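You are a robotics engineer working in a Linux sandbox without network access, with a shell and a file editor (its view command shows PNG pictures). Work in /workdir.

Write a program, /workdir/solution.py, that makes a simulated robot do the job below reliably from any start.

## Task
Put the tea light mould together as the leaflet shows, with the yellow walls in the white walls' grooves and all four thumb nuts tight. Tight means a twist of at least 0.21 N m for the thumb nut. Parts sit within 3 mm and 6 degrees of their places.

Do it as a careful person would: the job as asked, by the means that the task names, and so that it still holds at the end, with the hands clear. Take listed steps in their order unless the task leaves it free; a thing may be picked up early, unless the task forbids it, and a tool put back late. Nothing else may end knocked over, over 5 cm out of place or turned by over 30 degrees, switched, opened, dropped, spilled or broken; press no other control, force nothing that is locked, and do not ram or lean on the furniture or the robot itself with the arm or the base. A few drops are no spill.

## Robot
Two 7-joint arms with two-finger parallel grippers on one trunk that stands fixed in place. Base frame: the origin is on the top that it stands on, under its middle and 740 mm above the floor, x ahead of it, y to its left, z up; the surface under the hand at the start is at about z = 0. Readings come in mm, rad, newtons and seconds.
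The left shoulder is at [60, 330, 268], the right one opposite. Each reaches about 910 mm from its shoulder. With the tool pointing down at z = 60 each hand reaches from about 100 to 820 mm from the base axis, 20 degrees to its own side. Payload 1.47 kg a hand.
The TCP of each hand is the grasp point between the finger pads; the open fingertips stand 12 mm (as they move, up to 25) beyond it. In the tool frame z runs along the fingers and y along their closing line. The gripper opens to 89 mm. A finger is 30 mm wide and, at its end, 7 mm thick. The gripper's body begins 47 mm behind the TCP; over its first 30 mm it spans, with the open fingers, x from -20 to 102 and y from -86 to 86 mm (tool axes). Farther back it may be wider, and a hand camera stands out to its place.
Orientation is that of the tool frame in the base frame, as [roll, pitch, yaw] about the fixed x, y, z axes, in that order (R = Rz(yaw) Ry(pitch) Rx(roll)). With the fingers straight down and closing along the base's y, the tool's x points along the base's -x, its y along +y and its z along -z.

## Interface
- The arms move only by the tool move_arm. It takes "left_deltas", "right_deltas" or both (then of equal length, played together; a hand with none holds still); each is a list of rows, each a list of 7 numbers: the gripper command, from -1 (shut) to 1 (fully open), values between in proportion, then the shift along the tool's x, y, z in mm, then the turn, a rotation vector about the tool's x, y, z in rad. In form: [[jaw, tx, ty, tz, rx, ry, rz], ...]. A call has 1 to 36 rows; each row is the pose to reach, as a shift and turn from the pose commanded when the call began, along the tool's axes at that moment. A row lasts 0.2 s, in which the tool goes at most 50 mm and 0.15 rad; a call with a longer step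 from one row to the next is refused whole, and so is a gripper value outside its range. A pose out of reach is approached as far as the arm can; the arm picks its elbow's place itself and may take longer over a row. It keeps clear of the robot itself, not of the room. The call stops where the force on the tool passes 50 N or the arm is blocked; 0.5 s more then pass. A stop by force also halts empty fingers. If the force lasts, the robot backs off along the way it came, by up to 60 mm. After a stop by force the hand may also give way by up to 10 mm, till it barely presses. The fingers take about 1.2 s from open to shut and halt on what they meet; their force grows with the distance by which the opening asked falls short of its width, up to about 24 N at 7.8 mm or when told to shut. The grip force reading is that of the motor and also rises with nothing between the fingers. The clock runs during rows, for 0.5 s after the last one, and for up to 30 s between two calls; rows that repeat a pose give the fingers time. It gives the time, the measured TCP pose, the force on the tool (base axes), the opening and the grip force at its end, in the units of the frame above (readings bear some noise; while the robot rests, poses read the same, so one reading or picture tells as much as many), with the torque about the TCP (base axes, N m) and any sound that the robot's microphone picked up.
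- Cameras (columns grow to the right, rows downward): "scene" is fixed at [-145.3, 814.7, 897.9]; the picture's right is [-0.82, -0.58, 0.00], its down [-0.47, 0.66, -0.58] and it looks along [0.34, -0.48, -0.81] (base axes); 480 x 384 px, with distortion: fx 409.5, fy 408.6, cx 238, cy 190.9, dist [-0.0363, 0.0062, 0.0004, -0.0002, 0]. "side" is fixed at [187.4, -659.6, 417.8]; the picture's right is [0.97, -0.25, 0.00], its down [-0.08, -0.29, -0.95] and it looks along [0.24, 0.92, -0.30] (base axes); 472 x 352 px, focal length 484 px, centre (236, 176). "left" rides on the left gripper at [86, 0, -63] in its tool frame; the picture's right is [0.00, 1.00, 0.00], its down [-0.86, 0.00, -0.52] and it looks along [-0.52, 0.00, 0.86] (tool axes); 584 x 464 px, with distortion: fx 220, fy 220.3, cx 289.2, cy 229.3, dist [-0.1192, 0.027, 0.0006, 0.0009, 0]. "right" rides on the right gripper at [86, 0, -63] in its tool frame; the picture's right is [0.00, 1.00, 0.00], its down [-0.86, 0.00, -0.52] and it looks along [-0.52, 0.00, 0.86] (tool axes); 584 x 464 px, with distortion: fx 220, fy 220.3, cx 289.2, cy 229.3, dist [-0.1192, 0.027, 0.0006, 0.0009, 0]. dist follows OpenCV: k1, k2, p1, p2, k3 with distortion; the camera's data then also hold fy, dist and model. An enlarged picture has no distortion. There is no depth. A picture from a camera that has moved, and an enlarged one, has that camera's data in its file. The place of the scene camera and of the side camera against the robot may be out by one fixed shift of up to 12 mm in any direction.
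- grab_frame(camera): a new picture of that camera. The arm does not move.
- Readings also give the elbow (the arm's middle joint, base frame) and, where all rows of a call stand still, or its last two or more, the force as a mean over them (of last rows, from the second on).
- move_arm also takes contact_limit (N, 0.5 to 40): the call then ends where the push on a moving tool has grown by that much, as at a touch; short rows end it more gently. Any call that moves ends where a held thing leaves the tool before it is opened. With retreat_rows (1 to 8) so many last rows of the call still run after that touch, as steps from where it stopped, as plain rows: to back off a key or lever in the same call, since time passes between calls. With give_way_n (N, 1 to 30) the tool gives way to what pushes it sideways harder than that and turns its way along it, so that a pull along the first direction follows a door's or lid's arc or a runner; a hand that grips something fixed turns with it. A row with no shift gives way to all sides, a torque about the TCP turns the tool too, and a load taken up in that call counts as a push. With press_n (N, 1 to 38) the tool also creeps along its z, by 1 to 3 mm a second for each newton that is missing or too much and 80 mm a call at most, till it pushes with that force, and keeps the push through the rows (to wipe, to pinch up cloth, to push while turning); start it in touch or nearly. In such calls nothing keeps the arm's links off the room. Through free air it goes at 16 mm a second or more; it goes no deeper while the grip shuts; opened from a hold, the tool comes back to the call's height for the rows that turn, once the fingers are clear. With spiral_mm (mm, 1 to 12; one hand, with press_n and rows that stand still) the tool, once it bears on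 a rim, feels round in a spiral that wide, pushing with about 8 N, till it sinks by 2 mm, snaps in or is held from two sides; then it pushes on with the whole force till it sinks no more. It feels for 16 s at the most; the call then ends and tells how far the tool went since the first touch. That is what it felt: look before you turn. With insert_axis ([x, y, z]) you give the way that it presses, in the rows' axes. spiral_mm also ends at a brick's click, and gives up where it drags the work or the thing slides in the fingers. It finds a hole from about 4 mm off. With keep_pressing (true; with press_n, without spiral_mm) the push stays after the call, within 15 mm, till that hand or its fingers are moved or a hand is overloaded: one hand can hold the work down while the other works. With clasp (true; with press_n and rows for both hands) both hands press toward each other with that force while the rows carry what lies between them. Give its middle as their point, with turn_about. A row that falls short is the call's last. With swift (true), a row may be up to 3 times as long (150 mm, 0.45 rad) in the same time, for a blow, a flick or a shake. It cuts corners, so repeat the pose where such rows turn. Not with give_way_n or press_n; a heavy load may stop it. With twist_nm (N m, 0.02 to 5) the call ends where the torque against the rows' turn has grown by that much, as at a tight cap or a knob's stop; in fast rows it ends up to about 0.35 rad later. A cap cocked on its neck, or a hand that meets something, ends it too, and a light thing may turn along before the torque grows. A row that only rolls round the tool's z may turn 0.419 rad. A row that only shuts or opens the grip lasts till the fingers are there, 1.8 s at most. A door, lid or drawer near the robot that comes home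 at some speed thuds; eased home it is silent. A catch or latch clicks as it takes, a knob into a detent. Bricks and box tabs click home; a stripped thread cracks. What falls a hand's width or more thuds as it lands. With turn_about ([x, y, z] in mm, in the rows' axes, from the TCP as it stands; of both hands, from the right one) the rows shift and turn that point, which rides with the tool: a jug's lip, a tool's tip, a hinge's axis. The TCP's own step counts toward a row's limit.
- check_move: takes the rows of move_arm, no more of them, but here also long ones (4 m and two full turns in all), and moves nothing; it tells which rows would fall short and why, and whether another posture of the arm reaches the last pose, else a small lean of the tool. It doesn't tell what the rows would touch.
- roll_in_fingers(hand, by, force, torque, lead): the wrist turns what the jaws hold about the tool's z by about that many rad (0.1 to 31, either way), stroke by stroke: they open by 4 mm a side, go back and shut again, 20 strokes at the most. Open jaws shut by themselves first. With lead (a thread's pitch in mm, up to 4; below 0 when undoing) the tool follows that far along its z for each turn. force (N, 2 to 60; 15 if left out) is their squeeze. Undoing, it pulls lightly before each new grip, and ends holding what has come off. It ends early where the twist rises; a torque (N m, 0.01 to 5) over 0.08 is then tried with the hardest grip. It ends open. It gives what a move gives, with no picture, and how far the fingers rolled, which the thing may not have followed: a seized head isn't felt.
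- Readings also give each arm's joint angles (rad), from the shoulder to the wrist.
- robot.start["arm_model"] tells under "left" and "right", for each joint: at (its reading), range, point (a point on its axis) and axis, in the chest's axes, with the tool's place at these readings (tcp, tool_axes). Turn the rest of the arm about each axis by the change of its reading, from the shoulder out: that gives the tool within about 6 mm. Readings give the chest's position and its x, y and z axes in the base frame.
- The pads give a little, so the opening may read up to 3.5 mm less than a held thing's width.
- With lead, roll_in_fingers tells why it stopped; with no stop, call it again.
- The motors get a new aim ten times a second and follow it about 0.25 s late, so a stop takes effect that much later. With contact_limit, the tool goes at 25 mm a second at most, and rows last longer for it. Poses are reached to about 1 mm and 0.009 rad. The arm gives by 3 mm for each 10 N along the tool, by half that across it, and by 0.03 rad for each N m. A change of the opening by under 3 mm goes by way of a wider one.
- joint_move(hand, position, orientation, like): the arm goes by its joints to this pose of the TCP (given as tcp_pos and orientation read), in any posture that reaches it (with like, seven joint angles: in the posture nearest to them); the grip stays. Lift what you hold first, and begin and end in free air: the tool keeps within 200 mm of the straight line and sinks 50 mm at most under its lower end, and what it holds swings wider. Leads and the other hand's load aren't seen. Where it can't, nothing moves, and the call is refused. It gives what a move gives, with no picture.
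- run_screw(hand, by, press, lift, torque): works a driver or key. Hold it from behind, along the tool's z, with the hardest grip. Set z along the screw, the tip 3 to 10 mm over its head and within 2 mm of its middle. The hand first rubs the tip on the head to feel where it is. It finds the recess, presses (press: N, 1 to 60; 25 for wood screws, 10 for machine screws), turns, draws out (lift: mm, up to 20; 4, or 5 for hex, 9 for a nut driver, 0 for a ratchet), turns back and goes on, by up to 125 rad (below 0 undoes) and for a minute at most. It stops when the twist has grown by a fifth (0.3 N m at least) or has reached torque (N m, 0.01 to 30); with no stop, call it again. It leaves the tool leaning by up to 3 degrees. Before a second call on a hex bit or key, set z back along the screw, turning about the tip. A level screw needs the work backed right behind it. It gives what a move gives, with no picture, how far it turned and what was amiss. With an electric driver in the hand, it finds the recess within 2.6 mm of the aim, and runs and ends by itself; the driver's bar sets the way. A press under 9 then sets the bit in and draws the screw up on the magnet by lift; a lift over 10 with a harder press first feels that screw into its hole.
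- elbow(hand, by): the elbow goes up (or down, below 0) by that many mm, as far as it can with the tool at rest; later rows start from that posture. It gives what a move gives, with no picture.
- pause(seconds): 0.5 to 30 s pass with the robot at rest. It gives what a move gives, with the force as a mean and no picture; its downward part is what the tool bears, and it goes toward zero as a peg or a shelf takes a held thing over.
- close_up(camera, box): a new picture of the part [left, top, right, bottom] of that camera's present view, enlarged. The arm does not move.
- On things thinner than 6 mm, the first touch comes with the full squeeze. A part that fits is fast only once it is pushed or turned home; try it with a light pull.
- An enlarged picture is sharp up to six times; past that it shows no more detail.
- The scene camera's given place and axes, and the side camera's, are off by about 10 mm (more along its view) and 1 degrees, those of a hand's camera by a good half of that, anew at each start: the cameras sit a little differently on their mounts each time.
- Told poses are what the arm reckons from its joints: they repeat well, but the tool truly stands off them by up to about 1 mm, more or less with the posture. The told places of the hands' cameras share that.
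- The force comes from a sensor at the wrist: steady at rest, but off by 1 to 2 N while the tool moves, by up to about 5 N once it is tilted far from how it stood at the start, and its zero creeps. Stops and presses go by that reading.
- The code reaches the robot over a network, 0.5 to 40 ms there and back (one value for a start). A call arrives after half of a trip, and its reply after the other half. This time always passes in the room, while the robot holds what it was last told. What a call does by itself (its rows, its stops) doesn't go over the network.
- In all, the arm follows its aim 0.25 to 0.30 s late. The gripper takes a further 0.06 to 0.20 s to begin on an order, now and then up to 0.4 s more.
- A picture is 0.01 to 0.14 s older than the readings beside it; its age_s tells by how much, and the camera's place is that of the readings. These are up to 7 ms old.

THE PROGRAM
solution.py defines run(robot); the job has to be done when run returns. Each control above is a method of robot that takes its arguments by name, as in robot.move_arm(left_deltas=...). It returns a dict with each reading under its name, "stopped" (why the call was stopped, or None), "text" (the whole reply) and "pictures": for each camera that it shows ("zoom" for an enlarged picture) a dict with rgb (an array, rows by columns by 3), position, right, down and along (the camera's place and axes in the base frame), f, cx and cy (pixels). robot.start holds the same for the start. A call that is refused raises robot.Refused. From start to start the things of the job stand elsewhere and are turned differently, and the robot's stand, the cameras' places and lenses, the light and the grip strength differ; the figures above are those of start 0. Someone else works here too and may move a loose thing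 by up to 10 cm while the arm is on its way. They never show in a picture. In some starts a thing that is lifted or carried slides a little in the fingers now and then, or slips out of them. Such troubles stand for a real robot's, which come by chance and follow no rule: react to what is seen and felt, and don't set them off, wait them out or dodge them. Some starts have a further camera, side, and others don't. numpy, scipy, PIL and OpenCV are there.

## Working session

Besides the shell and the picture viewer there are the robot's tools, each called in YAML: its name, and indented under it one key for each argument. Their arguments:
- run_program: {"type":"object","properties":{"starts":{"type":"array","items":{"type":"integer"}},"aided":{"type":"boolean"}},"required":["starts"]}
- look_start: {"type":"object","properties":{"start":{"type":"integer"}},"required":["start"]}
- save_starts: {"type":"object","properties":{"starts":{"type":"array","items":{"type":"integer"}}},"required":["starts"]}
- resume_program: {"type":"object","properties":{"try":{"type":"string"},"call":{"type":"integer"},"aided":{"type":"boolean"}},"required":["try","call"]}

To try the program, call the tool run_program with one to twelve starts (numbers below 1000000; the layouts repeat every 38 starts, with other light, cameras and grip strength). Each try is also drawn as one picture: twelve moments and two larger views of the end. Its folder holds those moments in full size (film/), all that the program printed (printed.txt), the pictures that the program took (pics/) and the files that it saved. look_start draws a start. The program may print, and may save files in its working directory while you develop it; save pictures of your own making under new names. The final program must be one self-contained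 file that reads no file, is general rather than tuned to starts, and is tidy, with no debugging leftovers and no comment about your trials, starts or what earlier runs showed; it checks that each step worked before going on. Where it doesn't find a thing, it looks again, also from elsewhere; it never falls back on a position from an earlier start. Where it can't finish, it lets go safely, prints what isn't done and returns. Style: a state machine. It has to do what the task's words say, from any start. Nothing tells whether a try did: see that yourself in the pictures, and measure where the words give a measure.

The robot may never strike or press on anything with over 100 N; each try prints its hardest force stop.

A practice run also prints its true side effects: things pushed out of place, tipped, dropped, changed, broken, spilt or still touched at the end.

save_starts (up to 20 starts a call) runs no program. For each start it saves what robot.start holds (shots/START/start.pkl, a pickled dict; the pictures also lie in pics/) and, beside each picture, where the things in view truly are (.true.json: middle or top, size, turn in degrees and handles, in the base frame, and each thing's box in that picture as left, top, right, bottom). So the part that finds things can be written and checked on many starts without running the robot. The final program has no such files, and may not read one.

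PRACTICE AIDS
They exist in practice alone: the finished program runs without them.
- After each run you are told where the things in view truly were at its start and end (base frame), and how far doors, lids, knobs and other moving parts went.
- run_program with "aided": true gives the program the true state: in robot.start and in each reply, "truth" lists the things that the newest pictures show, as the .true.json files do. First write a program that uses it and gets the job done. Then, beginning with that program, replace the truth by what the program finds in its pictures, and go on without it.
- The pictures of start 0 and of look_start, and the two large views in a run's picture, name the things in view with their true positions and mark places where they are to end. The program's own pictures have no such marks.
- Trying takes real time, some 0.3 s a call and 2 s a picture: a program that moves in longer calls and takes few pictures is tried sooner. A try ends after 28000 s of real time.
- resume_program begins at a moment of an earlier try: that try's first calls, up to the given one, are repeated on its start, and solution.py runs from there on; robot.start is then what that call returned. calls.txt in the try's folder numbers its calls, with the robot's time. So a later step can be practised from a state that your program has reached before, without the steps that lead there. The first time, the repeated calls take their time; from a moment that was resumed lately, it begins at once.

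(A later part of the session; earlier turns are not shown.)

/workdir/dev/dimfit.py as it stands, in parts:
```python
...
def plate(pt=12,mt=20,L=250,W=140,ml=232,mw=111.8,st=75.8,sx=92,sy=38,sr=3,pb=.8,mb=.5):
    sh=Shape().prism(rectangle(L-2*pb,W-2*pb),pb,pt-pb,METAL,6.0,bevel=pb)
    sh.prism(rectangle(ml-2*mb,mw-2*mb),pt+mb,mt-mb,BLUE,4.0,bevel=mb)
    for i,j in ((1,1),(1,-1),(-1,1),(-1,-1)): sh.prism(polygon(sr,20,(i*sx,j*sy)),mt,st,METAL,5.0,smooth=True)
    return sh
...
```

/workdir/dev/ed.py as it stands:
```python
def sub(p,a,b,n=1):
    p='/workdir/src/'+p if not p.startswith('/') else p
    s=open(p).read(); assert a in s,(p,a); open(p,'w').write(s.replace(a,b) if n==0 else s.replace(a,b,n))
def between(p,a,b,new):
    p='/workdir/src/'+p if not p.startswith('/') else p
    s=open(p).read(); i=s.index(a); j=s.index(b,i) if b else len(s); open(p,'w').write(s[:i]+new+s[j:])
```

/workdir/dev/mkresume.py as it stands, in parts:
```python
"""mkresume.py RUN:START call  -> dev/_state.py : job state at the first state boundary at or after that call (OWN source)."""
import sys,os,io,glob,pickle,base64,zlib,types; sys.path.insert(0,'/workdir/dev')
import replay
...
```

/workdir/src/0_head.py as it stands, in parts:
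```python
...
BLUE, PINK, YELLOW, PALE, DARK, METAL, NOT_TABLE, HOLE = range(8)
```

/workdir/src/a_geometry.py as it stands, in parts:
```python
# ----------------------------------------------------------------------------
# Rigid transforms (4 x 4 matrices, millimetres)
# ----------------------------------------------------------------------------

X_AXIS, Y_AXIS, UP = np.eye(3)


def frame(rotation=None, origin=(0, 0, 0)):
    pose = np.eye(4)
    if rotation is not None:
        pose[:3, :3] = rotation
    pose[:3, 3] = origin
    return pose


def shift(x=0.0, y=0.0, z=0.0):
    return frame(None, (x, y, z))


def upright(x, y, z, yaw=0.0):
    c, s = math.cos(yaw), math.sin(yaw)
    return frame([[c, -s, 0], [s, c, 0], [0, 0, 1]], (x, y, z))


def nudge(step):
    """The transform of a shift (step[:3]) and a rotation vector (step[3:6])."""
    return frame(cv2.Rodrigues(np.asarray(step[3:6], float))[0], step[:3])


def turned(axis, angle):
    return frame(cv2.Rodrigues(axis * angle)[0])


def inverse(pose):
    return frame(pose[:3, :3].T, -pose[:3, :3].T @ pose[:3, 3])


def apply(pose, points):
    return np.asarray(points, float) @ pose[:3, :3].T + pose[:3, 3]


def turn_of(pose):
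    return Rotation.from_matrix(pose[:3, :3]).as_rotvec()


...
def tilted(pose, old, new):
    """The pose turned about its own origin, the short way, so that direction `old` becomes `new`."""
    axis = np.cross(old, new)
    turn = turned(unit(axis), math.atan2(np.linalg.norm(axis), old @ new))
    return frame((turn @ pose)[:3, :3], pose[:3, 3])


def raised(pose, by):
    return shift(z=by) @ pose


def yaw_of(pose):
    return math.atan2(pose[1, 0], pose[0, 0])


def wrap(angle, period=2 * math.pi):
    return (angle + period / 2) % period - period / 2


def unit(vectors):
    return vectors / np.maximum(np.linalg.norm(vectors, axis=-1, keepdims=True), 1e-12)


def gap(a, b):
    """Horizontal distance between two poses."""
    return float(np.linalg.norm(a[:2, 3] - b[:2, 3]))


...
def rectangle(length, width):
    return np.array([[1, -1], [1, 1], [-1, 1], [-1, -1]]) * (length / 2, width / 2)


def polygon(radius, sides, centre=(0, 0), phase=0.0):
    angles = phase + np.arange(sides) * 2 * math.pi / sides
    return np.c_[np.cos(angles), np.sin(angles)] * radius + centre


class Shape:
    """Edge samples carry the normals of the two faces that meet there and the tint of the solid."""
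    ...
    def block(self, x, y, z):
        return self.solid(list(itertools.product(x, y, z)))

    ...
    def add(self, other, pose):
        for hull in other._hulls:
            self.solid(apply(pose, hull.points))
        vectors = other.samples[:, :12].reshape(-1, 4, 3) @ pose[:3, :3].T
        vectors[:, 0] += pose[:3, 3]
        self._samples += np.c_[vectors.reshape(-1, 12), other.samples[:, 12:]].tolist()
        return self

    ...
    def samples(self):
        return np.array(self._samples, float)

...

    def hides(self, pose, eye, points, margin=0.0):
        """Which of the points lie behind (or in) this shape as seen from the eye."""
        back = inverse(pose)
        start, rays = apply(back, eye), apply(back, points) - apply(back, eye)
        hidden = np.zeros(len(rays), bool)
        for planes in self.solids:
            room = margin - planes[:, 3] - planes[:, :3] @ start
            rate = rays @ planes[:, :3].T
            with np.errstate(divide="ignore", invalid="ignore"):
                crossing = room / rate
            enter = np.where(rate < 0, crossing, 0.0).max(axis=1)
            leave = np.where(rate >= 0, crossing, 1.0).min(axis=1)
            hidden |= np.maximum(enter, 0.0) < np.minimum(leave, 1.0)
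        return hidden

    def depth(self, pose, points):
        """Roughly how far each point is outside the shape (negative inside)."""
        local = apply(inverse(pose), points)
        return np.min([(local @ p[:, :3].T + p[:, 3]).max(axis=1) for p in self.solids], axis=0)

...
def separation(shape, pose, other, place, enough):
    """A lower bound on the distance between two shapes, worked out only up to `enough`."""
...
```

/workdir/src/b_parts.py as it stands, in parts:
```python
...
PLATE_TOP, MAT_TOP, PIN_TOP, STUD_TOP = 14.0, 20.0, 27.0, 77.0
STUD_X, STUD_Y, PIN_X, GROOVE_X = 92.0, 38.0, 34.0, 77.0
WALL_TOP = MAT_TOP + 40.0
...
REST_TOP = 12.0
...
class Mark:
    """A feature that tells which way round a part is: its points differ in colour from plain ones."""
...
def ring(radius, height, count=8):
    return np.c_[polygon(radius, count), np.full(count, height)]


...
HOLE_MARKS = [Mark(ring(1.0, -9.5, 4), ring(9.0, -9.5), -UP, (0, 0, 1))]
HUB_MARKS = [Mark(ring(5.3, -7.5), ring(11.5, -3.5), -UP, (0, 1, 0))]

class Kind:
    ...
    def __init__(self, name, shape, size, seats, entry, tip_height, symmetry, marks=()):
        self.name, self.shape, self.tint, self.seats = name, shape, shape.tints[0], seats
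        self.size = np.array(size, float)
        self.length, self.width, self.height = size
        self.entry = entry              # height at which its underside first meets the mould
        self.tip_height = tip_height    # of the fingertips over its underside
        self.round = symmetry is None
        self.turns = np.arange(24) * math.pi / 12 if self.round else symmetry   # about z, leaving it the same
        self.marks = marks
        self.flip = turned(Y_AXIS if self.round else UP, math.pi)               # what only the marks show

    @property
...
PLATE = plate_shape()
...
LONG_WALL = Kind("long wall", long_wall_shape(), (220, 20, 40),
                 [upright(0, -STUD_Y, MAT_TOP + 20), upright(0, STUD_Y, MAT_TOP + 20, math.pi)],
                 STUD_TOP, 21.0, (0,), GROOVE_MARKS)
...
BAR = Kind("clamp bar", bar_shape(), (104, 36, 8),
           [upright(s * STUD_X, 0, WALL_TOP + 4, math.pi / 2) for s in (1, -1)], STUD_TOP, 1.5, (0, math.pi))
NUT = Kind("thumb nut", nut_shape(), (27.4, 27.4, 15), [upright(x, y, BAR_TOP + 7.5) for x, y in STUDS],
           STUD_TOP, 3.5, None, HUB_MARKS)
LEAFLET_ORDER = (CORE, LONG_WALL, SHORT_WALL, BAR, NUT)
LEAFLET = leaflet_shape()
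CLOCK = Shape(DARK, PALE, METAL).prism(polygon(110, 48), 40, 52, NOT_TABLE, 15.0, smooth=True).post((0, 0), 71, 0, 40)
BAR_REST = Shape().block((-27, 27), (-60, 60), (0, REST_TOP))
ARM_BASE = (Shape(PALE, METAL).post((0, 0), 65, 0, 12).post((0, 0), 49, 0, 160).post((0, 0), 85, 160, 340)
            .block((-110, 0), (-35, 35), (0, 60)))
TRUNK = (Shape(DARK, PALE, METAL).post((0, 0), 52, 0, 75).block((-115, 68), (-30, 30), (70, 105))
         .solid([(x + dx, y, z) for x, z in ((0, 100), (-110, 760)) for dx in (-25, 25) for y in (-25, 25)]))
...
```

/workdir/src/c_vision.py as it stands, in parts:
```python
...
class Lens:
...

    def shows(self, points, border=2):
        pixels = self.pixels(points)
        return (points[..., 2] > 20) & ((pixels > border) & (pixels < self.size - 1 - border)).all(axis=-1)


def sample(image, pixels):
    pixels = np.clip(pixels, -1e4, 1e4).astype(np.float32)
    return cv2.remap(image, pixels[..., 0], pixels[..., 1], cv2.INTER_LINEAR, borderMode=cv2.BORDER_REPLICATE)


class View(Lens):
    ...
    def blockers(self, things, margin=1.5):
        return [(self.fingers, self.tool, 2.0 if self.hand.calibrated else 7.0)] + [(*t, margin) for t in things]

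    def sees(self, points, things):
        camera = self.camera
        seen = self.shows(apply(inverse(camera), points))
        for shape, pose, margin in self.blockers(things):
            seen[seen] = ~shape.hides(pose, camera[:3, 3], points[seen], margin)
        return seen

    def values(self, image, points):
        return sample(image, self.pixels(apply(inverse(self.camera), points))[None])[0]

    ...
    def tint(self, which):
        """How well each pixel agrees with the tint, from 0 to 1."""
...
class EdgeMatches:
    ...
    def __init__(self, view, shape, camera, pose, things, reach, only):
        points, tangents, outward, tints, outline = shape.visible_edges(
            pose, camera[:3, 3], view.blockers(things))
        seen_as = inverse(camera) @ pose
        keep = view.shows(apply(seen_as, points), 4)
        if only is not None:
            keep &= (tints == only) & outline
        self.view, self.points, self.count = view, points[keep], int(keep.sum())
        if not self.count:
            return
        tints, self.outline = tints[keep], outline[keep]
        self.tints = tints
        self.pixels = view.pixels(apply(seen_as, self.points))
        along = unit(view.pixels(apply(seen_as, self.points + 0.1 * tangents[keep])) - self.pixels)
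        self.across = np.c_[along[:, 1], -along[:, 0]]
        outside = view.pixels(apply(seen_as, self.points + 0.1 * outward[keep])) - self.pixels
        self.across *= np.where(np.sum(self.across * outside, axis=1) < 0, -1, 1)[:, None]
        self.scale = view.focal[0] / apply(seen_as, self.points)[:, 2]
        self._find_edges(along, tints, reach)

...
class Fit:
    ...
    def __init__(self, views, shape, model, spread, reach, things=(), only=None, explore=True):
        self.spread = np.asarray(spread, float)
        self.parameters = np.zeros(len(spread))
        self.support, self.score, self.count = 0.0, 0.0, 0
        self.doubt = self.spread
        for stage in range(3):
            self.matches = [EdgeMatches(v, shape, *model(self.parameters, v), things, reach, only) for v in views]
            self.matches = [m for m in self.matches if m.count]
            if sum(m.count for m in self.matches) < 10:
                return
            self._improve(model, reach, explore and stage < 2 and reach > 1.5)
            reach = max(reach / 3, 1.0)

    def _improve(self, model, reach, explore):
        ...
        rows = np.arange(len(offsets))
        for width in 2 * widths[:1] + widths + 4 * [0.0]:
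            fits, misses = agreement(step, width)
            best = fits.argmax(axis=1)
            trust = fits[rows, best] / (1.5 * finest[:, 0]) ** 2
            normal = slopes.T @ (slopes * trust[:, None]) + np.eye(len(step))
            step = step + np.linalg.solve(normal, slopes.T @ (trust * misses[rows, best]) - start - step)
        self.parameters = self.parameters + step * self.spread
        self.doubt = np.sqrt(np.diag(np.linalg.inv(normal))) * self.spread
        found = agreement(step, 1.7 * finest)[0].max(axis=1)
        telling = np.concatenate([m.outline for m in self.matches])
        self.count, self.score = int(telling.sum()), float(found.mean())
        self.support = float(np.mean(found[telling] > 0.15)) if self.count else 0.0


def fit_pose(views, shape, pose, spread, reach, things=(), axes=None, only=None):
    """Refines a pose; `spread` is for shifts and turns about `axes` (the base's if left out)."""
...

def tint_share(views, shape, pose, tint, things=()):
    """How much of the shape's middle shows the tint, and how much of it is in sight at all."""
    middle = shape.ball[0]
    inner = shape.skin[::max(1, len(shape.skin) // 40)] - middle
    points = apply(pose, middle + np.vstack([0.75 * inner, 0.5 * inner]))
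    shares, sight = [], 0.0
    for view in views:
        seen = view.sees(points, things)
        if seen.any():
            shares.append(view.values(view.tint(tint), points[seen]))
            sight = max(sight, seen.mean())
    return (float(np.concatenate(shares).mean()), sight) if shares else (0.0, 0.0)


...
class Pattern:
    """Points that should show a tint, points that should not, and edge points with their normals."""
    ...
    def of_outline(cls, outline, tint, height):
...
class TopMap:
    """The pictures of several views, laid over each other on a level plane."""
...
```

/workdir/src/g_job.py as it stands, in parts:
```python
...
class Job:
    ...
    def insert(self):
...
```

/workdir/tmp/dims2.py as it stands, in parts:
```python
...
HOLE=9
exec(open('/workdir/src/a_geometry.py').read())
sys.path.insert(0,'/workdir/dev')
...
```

View /workdir/tmp/a.png

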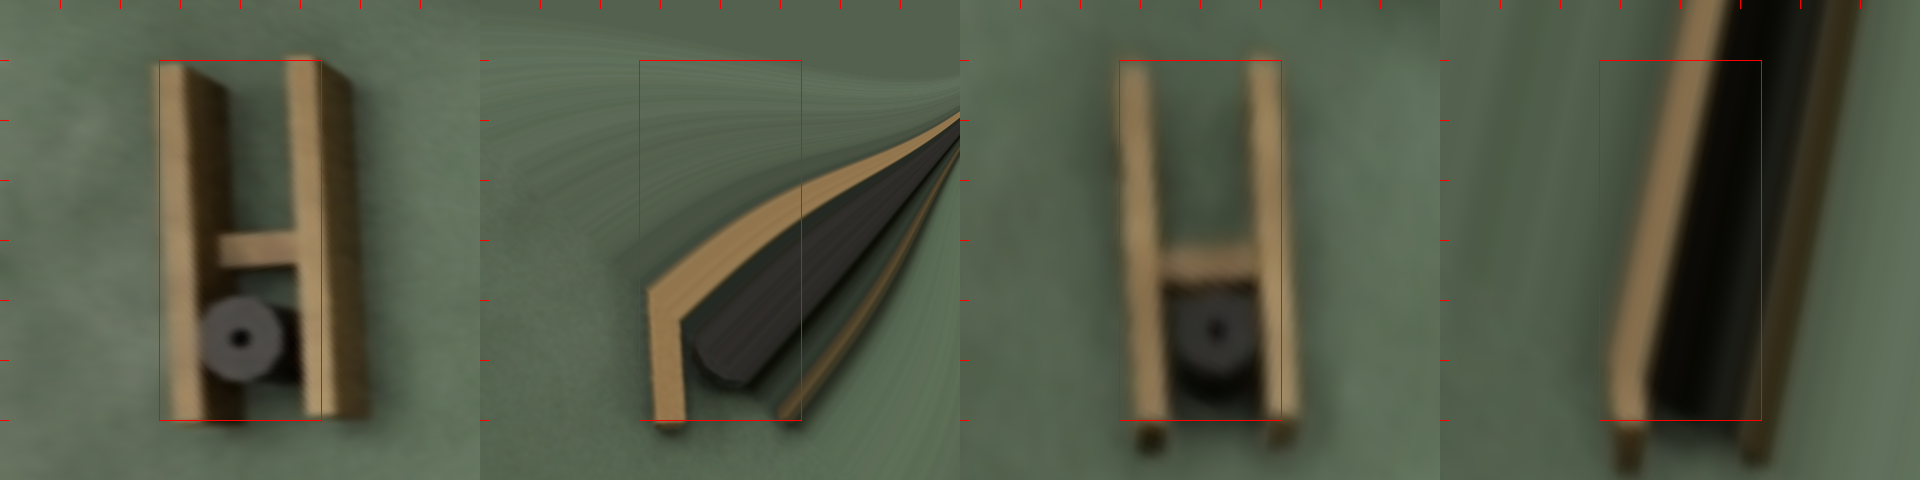

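```bash
cd /workdir && python3 - <<'E'
import sys; sys.path.insert(0,'/workdir/dev')
from ed import *
sub('b_parts.py','BAR_REST = Shape().block((-27, 27), (-60, 60), (0, REST_TOP))',
'''BAR_REST = (Shape(YELLOW, PINK).block((17, 27), (-60, 60), (0, REST_TOP)).block((-27, -17), (-60, 60), (0, REST_TOP))
            .block((-17, 17), (-5, 5), (0, 5)))''')
sub('b_parts.py','''HUB_MARKS = [Mark(ring(5.3, -7.5), ring(11.5, -3.5), -UP, (0, 1, 0))]''',
'''HUB_MARKS = [Mark(ring(5.3, -7.5), ring(11.5, -3.5), -UP, (0, 1, 0))] + [
    Mark([7 * way - 5.5 * UP], [13.7 * way + 2 * UP], way, (0, 1, 0)) for way in ring(1, 0)]''')
sub('b_parts.py','''        self.flip = turned(Y_AXIS if self.round else UP, math.pi)               # what only the marks show
''','''        self.edges = shape.samples[shape.samples[:, 12] == self.tint]
        body = shift(z=self.edges[:, 2].mean())
        self.flip = body @ turned(Y_AXIS if self.round else UP, math.pi) @ inverse(body)    # only marks show it
''')
between('a_geometry.py','    def hides(self','    def depth(self','''    def first_hit(self, pose, eye, points, margin=0.0):
        """At what fraction of the way from the eye to each point the shape is met; 1 where it is not."""
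        back = inverse(pose)
        start, rays = apply(back, eye), apply(back, points) - apply(back, eye)
        middle, radius = self.ball
        near = np.linalg.norm(np.cross(unit(rays), middle - start), axis=1) < radius + 2 * abs(margin)
        rays, hits = rays[near], np.ones(len(rays))
        for planes in self.solids if len(rays) else ():
            room = margin - planes[:, 3] - planes[:, :3] @ start
            rate = rays @ planes[:, :3].T
            with np.errstate(divide="ignore", invalid="ignore"):
                crossing = room / rate
            enter = np.maximum(np.where(rate < 0, crossing, 0.0).max(axis=1), 0.0)
            leave = np.where(rate >= 0, crossing, 1.0).min(axis=1)
            hits[near] = np.minimum(hits[near], np.where(enter < leave, enter, 1.0))
        return hits

    def hides(self, pose, eye, points, margin=0.0):
        return self.first_hit(pose, eye, points, margin) < 1

''')
sub('c_vision.py','''    def shows(self, points, border=2):''','''    def rays(self, stride):
        """Directions in the camera frame, with z = 1, through a grid of pixels."""
        pixels = np.dstack(np.meshgrid(*(np.arange(0.0, n, stride) for n in self.size)))
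        rays = np.dstack([(pixels - self.centre) / self.focal, np.ones(pixels.shape[:2])])
        for _ in range(8):
            rays[..., :2] -= 0.7 * (self.pixels(rays) - pixels) / self.focal
        return rays

    def shows(self, points, border=2):''')
sub('c_vision.py','''    def values(self, image, points):''','''    def background(self, things, tint, stride, far=1500.0):
        """Small pictures of the known things: their depth, and where they could be taken for the tint."""
        camera, rays = self.camera, self.rays(stride)
        ends = apply(camera, far * rays.reshape(-1, 3))
        depth, alike = np.ones(len(ends)), np.zeros(len(ends), bool)
        for shape, pose, margin in self.blockers(things, 1.0):
            hits = shape.first_hit(pose, camera[:3, 3], ends, margin)
            alike = np.where(hits < depth, tint in shape.tints, alike)
            depth = np.minimum(depth, hits)
        return far * depth.reshape(rays.shape[:2]), alike.reshape(rays.shape[:2])

    def values(self, image, points):''')
sub('c_vision.py','''

# ----------------------------------------------------------------------------
# Searching the table for a flat outline at a known height''','''

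def lies_flipped(views, kind, pose, things):
    """Whether the marks show the part to be the other way round."""
    verdict = 0.0
    for view, mark, (sign, place) in itertools.product(views, kind.marks, ((-1, pose), (1, pose @ kind.flip))):
        eye, count = view.camera[:3, 3], len(mark.points)
        points = apply(place, np.vstack([mark.points, mark.plain]))
        sight = eye - points[0]
        square_on = unit(sight) @ place[:3, :3] @ mark.facing
        seen = view.sees(points, things) & ~kind.shape.hides(place, eye, points, -0.8)
        if square_on > 0.25 and seen[:count].mean() > 0.6 and seen[count:].mean() > 0.4:
            colours = view.values(view.colour, points)
            contrast = np.abs(colours[:count][seen[:count]].mean(axis=0)
                              - np.median(colours[count:][seen[count:]], axis=0)) @ mark.channels
            verdict += sign * (contrast - 0.2) * square_on * view.focal[0] / np.linalg.norm(sight)
    return verdict > 0


# ----------------------------------------------------------------------------
# Searching the table for a flat outline at a known height''')
open('src/c_vision.py','a').write('''

# ----------------------------------------------------------------------------
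# Searching the space round a spot for a part that may lie any way up
# ----------------------------------------------------------------------------

class TintedSpace:
    """For each cell of space, how well the views that see it agree on a tint."""

    CELL, RADIUS, HEIGHT, STRIDE = 3.0, 240.0, 135.0, 2

    def __init__(self, views, tint, things, spot):
        self.corner = np.r_[spot[:2, 3] - self.RADIUS, -self.CELL + 1]
        counts = (np.array([2 * self.RADIUS, 2 * self.RADIUS, self.HEIGHT]) / self.CELL).astype(int)
        cells = self.corner + self.CELL * np.indices(counts).reshape(3, -1, counts[2]).transpose(1, 2, 0)
        total, fill = np.zeros(cells.shape[:2]), np.zeros(cells.shape[:2])
        for view in views:
            depth, alike = view.background(things, tint, self.STRIDE)
            points = apply(inverse(view.camera), cells)
            pixels = view.pixels(points)
            column, row = np.clip(np.rint(pixels / self.STRIDE), 0, np.flip(depth.shape) - 1).astype(int).T
            seen = view.shows(points) & (points[..., 2] < depth[row, column].T)
            fill += seen * sample(view.tint(tint), pixels) * np.where(alike[row, column].T, 0.75, 1.0)
            total += seen
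        self.fill = np.zeros(counts)
        self.fill[1:-1, 1:-1, 1:-1] = ((fill / np.maximum(total, 2)) ** 2).reshape(counts)[1:-1, 1:-1, 1:-1]

    def at(self, points):
        cells = np.clip(np.rint((points - self.corner) / self.CELL), 0, np.array(self.fill.shape) - 1).astype(int)
        return self.fill[cells[..., 0], cells[..., 1], cells[..., 2]]

    def matches(self, kind, limit):
        """Poses in which the part's edges lie just inside the tinted space, from an annealed random search."""
        rng, tinted = np.random.default_rng(0), np.argwhere(self.fill > 0.4)
        if len(tinted) < 20:
            return []
        edges = kind.edges[rng.permutation(len(kind.edges))[:48]]
        outward = unit(edges[:, 6:9] + edges[:, 9:12])
        inner, outer = edges[:, :3] - 2.0 * outward, edges[:, :3] + 4.5 * outward

        def rate(turns, places):
            inside, outside = (self.at(points @ turns.transpose(0, 2, 1) + places[:, None]).mean(axis=1)
                               for points in (inner, outer))
            return inside - 0.5 * outside

        count = 40000
        places = self.corner + self.CELL * tinted[rng.integers(len(tinted), size=count)]
        lean = rng.normal(size=(count, 3)) * rng.choice((0.0, 0.15, 0.6), size=(count, 1))
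        stances = Rotation.create_group("O")[rng.integers(24, size=count)]
        turns = (Rotation.from_rotvec(rng.uniform(0, 7, (count, 1)) * UP) * Rotation.from_rotvec(lean)
                 * stances).as_matrix()
        for keep, step in zip(np.geomspace(600, 80, 12).astype(int), np.geomspace(6, 0.8, 12)):
            scores = rate(turns, places)
            best = distinct(turns, places, scores, kind, keep, step)
            turns, places = np.repeat(turns[best], 25, axis=0), np.repeat(places[best], 25, axis=0)
            moves = step * rng.normal(size=(len(places), 6)) * (np.arange(len(places)) % 25 > 0)[:, None]
            turns = turns @ Rotation.from_rotvec(moves[:, 3:] * turn_per_mm(kind)).as_matrix()
            places = places + 0.7 * moves[:, :3]
        scores = rate(turns, places)
        return [frame(turns[i], places[i]) for i in distinct(turns, places, scores, kind, limit, 7) if scores[i] > 0.2]


def turn_per_mm(kind):
    """The turns about the part's own axes that move its corners by a millimetre."""
    return 2 / np.sqrt(kind.size @ kind.size - kind.size ** 2)


def distinct(turns, places, scores, kind, limit, spacing):
    """The indices of the best placings, leaving out those that cover the same space as a better one."""
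    order = np.argsort(-scores)[:20 * limit + 2000]
    spans = np.einsum("nij,j,nkj->nik", turns[order], kind.size / 2, turns[order]).reshape(-1, 9)
    keys, chosen = np.c_[places[order], 0.7 * spans], []
    while len(order) and len(chosen) < limit:
        chosen.append(order[0])
        apart = np.linalg.norm(keys - keys[0], axis=1) > spacing
        order, keys = order[apart], keys[apart]
    return chosen
''')
E
cat > src/d_world.py <<'E'


# ----------------------------------------------------------------------------
# What is where
# ----------------------------------------------------------------------------

TABLE_AREA = ((-80, -720), (760, 900))
LYING = (4, 4, 0.4, 0.002, 0.002, 0.04)
IN_SEAT = (1.5, 1.5, 1.5, 0.02, 0.02, 0.02)


class Part:
    def __init__(self, kind, pose):
        self.kind, self.pose = kind, pose
        self.seat = None        # index into kind.seats, once it is on the mould
        self.on_plate = None    # its pose in the plate's frame there
        self.tight = False      # of a nut

    @property
    def upright(self):
        return self.pose[2, 2] > 0.999

    def lay(self, pose):
        """Sets the pose; a wall or bar is the same either way up."""
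        self.pose = pose if self.kind.round or pose[2, 2] > 0 else pose @ turned(Y_AXIS, math.pi)


class World:
    def __init__(self, hands):
        self.robot_parts = [(TRUNK, np.eye(4))] + [(ARM_BASE, shift(*h.shoulder[:2])) for h in hands]
        self.scenery = []
        self.rest = []
        self.plate = None
        self.parts = []
        self.phantoms = []      # (kind, pose) of finds that a closer look did not bear out

    def things(self, *without):
        """Every known shape with its pose, but for the given parts or PLATE."""
        things = self.robot_parts + self.scenery + self.rest
        if self.plate is not None and PLATE not in without:
            things.append((PLATE, self.plate))
        return things + [(p.kind.shape, p.pose) for p in self.parts if p not in without]

    def clearance(self, movers, without=(), enough=20.0):
        things = self.things(*without)
        return min(separation(*mover, *thing, enough) for mover in movers for thing in things)

    def loose(self, kind=None):
        return [p for p in self.parts if p.seat is None and kind in (None, p.kind)]

    def seated(self, kind=None):
        return [p for p in self.parts if p.seat is not None and kind in (None, p.kind)]

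    def open_seats(self, kind):
        taken = [p.seat for p in self.seated(kind)]
        return [i for i in range(len(kind.seats)) if i not in taken]

    def missing(self, kind):
        return len(kind.seats) - sum(p.kind is kind for p in self.parts)

    def forget(self, part):
        if part in self.parts:
            self.parts.remove(part)

    def lies_on_mould(self, part):
        points = apply(inverse(self.plate) @ part.pose, part.kind.shape.skin)
        return (np.abs(points[:, :2]) < (120, 62)).all(axis=1).any()

    def nearest_views(self, views, pose, count=2):
        views = [v for v in views if v.sees(pose[None, :3, 3] + UP * 60, []).all()] or views
        return sorted(views, key=lambda v: gap(v.camera, pose))[:count]

    # --- the plate and the scenery ---

    def move_plate(self, pose):
        self.plate = pose
        for part in self.seated():
            part.pose = pose @ part.on_plate

    def track_plate(self, views, pose, reach, height_spread=0.7):
        """Moves the plate to where the views show it, within reach of the pose; False if they do not."""
        mould, things = Shape().add(PLATE, np.eye(4)), self.things(PLATE, *self.seated())
        for part in self.seated():
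            mould.add(part.kind.shape, part.on_plate)
        spread = (reach / 2.5, reach / 2.5, height_spread, 0.003, 0.003, reach / 350)
        if reach > 4:
            pose = fit_pose(views, mould, pose, spread, reach, things, only=(BLUE, PALE, YELLOW, PINK)).pose
        on_it = [(part.kind.shape, pose @ part.on_plate) for part in self.seated()]
        fit = fit_pose(views, PLATE, pose, np.minimum(spread, (1, 1, 0.7, 0.002, 0.002, 0.004)), 2.5, things + on_it)
        if fit.support < 0.6 or fit.count < 40:
            return False
        self.move_plate(fit.pose)
        return True

    def find_plate(self, views):
        if self.plate is not None and self.track_plate(self.nearest_views(views, self.plate, 4), self.plate, 8):
            return True
        things = self.robot_parts + self.scenery
        pattern = Pattern.of_outline(rectangle(232, 112), BLUE, MAT_TOP)
        poses = TopMap(views, MAT_TOP, BLUE, things, TABLE_AREA, 3.0).matches(pattern, 3, 40)
        if self.seated(LONG_WALL):
            pattern = Pattern.of_outline(LONG_WALL.outline, PALE, WALL_TOP)
            walls = TopMap(views, WALL_TOP, PALE, things, TABLE_AREA).matches(pattern, 6, (60, 12))
            poses += [wall @ shift(y=side * STUD_Y) for wall in walls for side in (1, -1)]
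        for pose in poses:
            if self.plate is not None and abs(wrap(yaw_of(pose) - yaw_of(self.plate))) > math.pi / 2:
                pose = pose @ turned(UP, math.pi)
            if self.track_plate(self.nearest_views(views, pose, 1), pose, 10, 8.0):
                self.move_plate(upright(*self.plate[:2, 3], 0, yaw_of(self.plate)))
                return True
        return False

    def find_scenery(self, views):
        """The standing leaflets and the clock face, which the hands have to keep clear of."""
        self.scenery = []
        foot = np.linspace(-200, 200, 15)
        ends = [(x, y) for x in (-6, 0, 6, 12) for y in (-226, 226)]
        leaflet = Pattern(PALE, 0.0, [(8, y) for y in foot], [(-8, y) for y in foot] + ends,
                          [(0, y) for y in foot], [(-1, 0)] * len(foot), np.arange(-24, 25) * 0.02)
        clock = Pattern.of_outline(polygon(110, 32), NOT_TABLE, 52.0)
        for shape, pattern, spacing in ((LEAFLET, leaflet, (12, 25)), (CLOCK, clock, 30)):
            top = TopMap(views, pattern.height, pattern.tint, self.things(), TABLE_AREA, 3.0)
            fits = [fit_pose(self.nearest_views(views, pose), shape, pose, (6, 12, 1, 0.003, 0.003, 0.015), 20,
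                             self.things()) for pose in top.matches(pattern, 14 if shape is LEAFLET else 3, spacing)]
            for fit in sorted(fits, key=lambda f: -f.merit):
                new = all(separation(shape, fit.pose, *thing, 1.0) > 0 for thing in self.scenery)
                if new and fit.support > 0.7 and fit.score > 0.45 and fit.count > 25:
                    self.scenery.append((shape, upright(*fit.pose[:2, 3], 0, yaw_of(fit.pose))))

    def note_rest(self):
        bars = [p for p in self.loose(BAR) if p.pose[2, 3] > REST_TOP]
        if not self.rest and len(bars) == 2 and gap(bars[0].pose, bars[1].pose) < 100:
            along = bars[1].pose[:2, 3] - bars[0].pose[:2, 3]
            self.rest = [(BAR_REST, upright(*(bars[0].pose[:2, 3] + along / 2), 0, math.atan2(along[0], -along[1])))]

    # --- the parts ---

    def fit_part(self, views, kind, pose, reach, part=None, free=False):
        """The fit of a part near the pose, or None where the pictures do not bear it out.

        Unless it is free, the part keeps its height and tilt.
        """
        things = self.things(part)
        for may_flip in (True, False):
            if free:
                fit = fit_pose(views, kind.shape, pose, 4 * np.r_[1, 1, 1, turn_per_mm(kind)], reach, things, pose)
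            else:
                fit = fit_pose(views, kind.shape, pose, LYING, reach, things)
                fit.pose = upright(*fit.pose[:2, 3], pose[2, 3], fit.parameters[5]) @ frame(pose[:3, :3])
            if not (may_flip and fit.support > 0.4 and lies_flipped(views, kind, fit.pose, things)):
                break
            pose = fit.pose @ kind.flip
            if not free:
                pose = raised(pose, kind.shape.bottom(fit.pose) - kind.shape.bottom(pose))
        share, _ = tint_share(views, kind, fit.pose, things)
        return fit if fit.support >= 0.6 and fit.count >= 14 and share >= 0.6 else None

    def standing_fits(self, views, kind, area):
        """Fits of parts that stand the right way up on the table or the rest."""
        fits = []
        for level in (REST_TOP, 0.0) if kind is BAR else (0.0,):
            pattern = Pattern.of_outline(kind.outline, kind.tint, level + kind.height)
            top = TopMap(views, pattern.height, kind.tint, self.things(), area)
            for pose in top.matches(pattern, self.missing(kind) + 4, (kind.length * 0.6, kind.width * 0.6)):
                fits.append(self.fit_part(self.nearest_views(views, pose), kind,
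                                          raised(pose, level + kind.height / 2), 6))
        return [fit for fit in fits if fit]

    def fallen_fits(self, views, kind, spot, hints):
        """Fits of parts that lie in any way; one that is all but level is made so."""
        fits = []
        for pose in hints + TintedSpace(views, kind.tint, self.things(), spot).matches(kind, 8):
            fit = self.fit_part(views, kind, pose, 6, free=True)
            level = fit and self.fit_part(views, kind, levelled(kind, fit.pose), 3)
            if level and level.score > 0.93 * fit.score:
                level.merit, fit = max(level.merit, 1.05 * fit.merit), level
            fits.append(fit)
        return [fit for fit in fits if fit and fit.support > 0.7]

    def adopt(self, kind, fits):
        """Takes the best of the fits for the missing parts of that kind."""
        for fit in sorted(fits, key=lambda f: -f.merit):
            refuted = sum(k is kind and gap(pose, fit.pose) < 8 for k, pose in self.phantoms) > 1
            inside = self.clearance([(Shape().block(*np.outer(kind.size, (-0.2, 0.2))), fit.pose)], [PLATE]) < -1
            if self.missing(kind) and not refuted and not inside:
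                self.parts.append(Part(kind, fit.pose))
                self.parts[-1].lay(fit.pose)
                self.note_seat(self.parts[-1])

    def note_seat(self, part):
        """Counts a part as seated if it lies in an open seat, or a nut if it is on a stud."""
        kind = part.kind
        for seat in self.open_seats(kind):
            for turn in kind.turns:
                place = kind.seats[seat] @ turned(UP, turn)
                off = inverse(self.plate @ place) @ part.pose
                on_stud = kind is NUT and np.linalg.norm(off[:2, 3]) < 3 and -3 < off[2, 3] < 10 and off[2, 2] > 0.96
                if on_stud or np.linalg.norm(off[:3, 3]) < 2.4 and np.linalg.norm(turn_of(off)) < 0.06 + 0.14 * kind.round:
                    part.seat, part.on_plate = seat, raised(place, off[2, 3] * on_stud)
                    part.pose = self.plate @ part.on_plate
                    return

    def confirm(self, views, part):
        """True if the views show the part, False if they show that it is gone, else None."""
        things = self.things(part)
        share, sight = tint_share(views, part.kind, part.pose, things)
        if sight < 0.5:
            return None
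        if part.seat is None:
            fit = self.fit_part(views, part.kind, part.pose, 9, part)
            if fit:
                part.lay(fit.pose)
            return bool(fit)
        fit = fit_pose(views, part.kind.shape, part.pose, IN_SEAT, 4, things)
        return bool(share > 0.5 and fit.support > 0.6 and np.linalg.norm(fit.parameters[:3]) < 2.8)

    def find_missing(self, views, spot):
        for kind in LEAFLET_ORDER:
            if self.missing(kind):
                hints = [fit.pose for fit in self.standing_fits(views, kind, (spot[:2, 3] - 260, spot[:2, 3] + 260))]
                if gap(spot, self.plate) < 200:
                    hints += [self.plate @ kind.seats[seat] for seat in self.open_seats(kind)]
                self.adopt(kind, self.fallen_fits(views, kind, spot, hints))

    def take_in(self, views, spot):
        """Brings what is known about the surroundings of a spot up to date."""
        self.find_missing(views, spot)
        gone = [p for p in self.parts if gap(p.pose, spot) < 190 and self.confirm(views, p) is False]
        for part in gone:
            self.forget(part)
        if gone:
            self.find_missing(views, spot)


def levelled(kind, pose):
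    """The nearest pose in which the part rests on a face (or its side), on the table if it is close to it."""
    up = pose[2, :3]
    axis = np.abs(up).argmax()
    own_up = unit(up * (1, 1, 0)) if kind.round and axis < 2 else np.eye(3)[axis] * np.sign(up[axis])
    pose = tilted(pose, pose[:3, :3] @ own_up, UP)
    bottom = kind.shape.bottom(pose)
    return raised(pose, -bottom) if abs(bottom) < 4 else pose
E
python3 - <<'E'
import sys; sys.path.insert(0,'/workdir/dev')
from ed import *
sub('c_vision.py','keep &= (tints == only) & outline','keep &= np.isin(tints, only) & outline')
sub('c_vision.py','self.support, self.score, self.count = 0.0, 0.0, 0','self.support, self.score, self.merit, self.count = 0.0, 0.0, 0.0, 0')
sub('c_vision.py','''        self.doubt = self.spread
''','')
sub('c_vision.py','''        self.doubt = np.sqrt(np.diag(np.linalg.inv(normal))) * self.spread
''','')
sub('c_vision.py','''if self.count else 0.0

''','''if self.count else 0.0
        self.merit = self.score * math.sqrt(self.count)

''')
between('c_vision.py','def tint_share','def lies_flipped','''def tint_share(views, kind, pose, things):
    """How much of the part's middle shows its tint, and how much of it is in sight at all."""
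    middle = kind.edges[:, :3].mean(axis=0)
    inner = kind.edges[::max(1, len(kind.edges) // 40), :3] - middle
    points = apply(pose, middle + np.vstack([0.8 * inner, 0.6 * inner]))
    shares, sight = [], 0.0
    for view in views:
        seen = view.sees(points, things)
        if seen.any():
            shares.append(view.values(view.tint(kind.tint), points[seen]))
            sight = max(sight, seen.mean())
    return (float(np.concatenate(shares).mean()), sight) if shares else (0.0, 0.0)


''')
E
```

```text
(no output)
```

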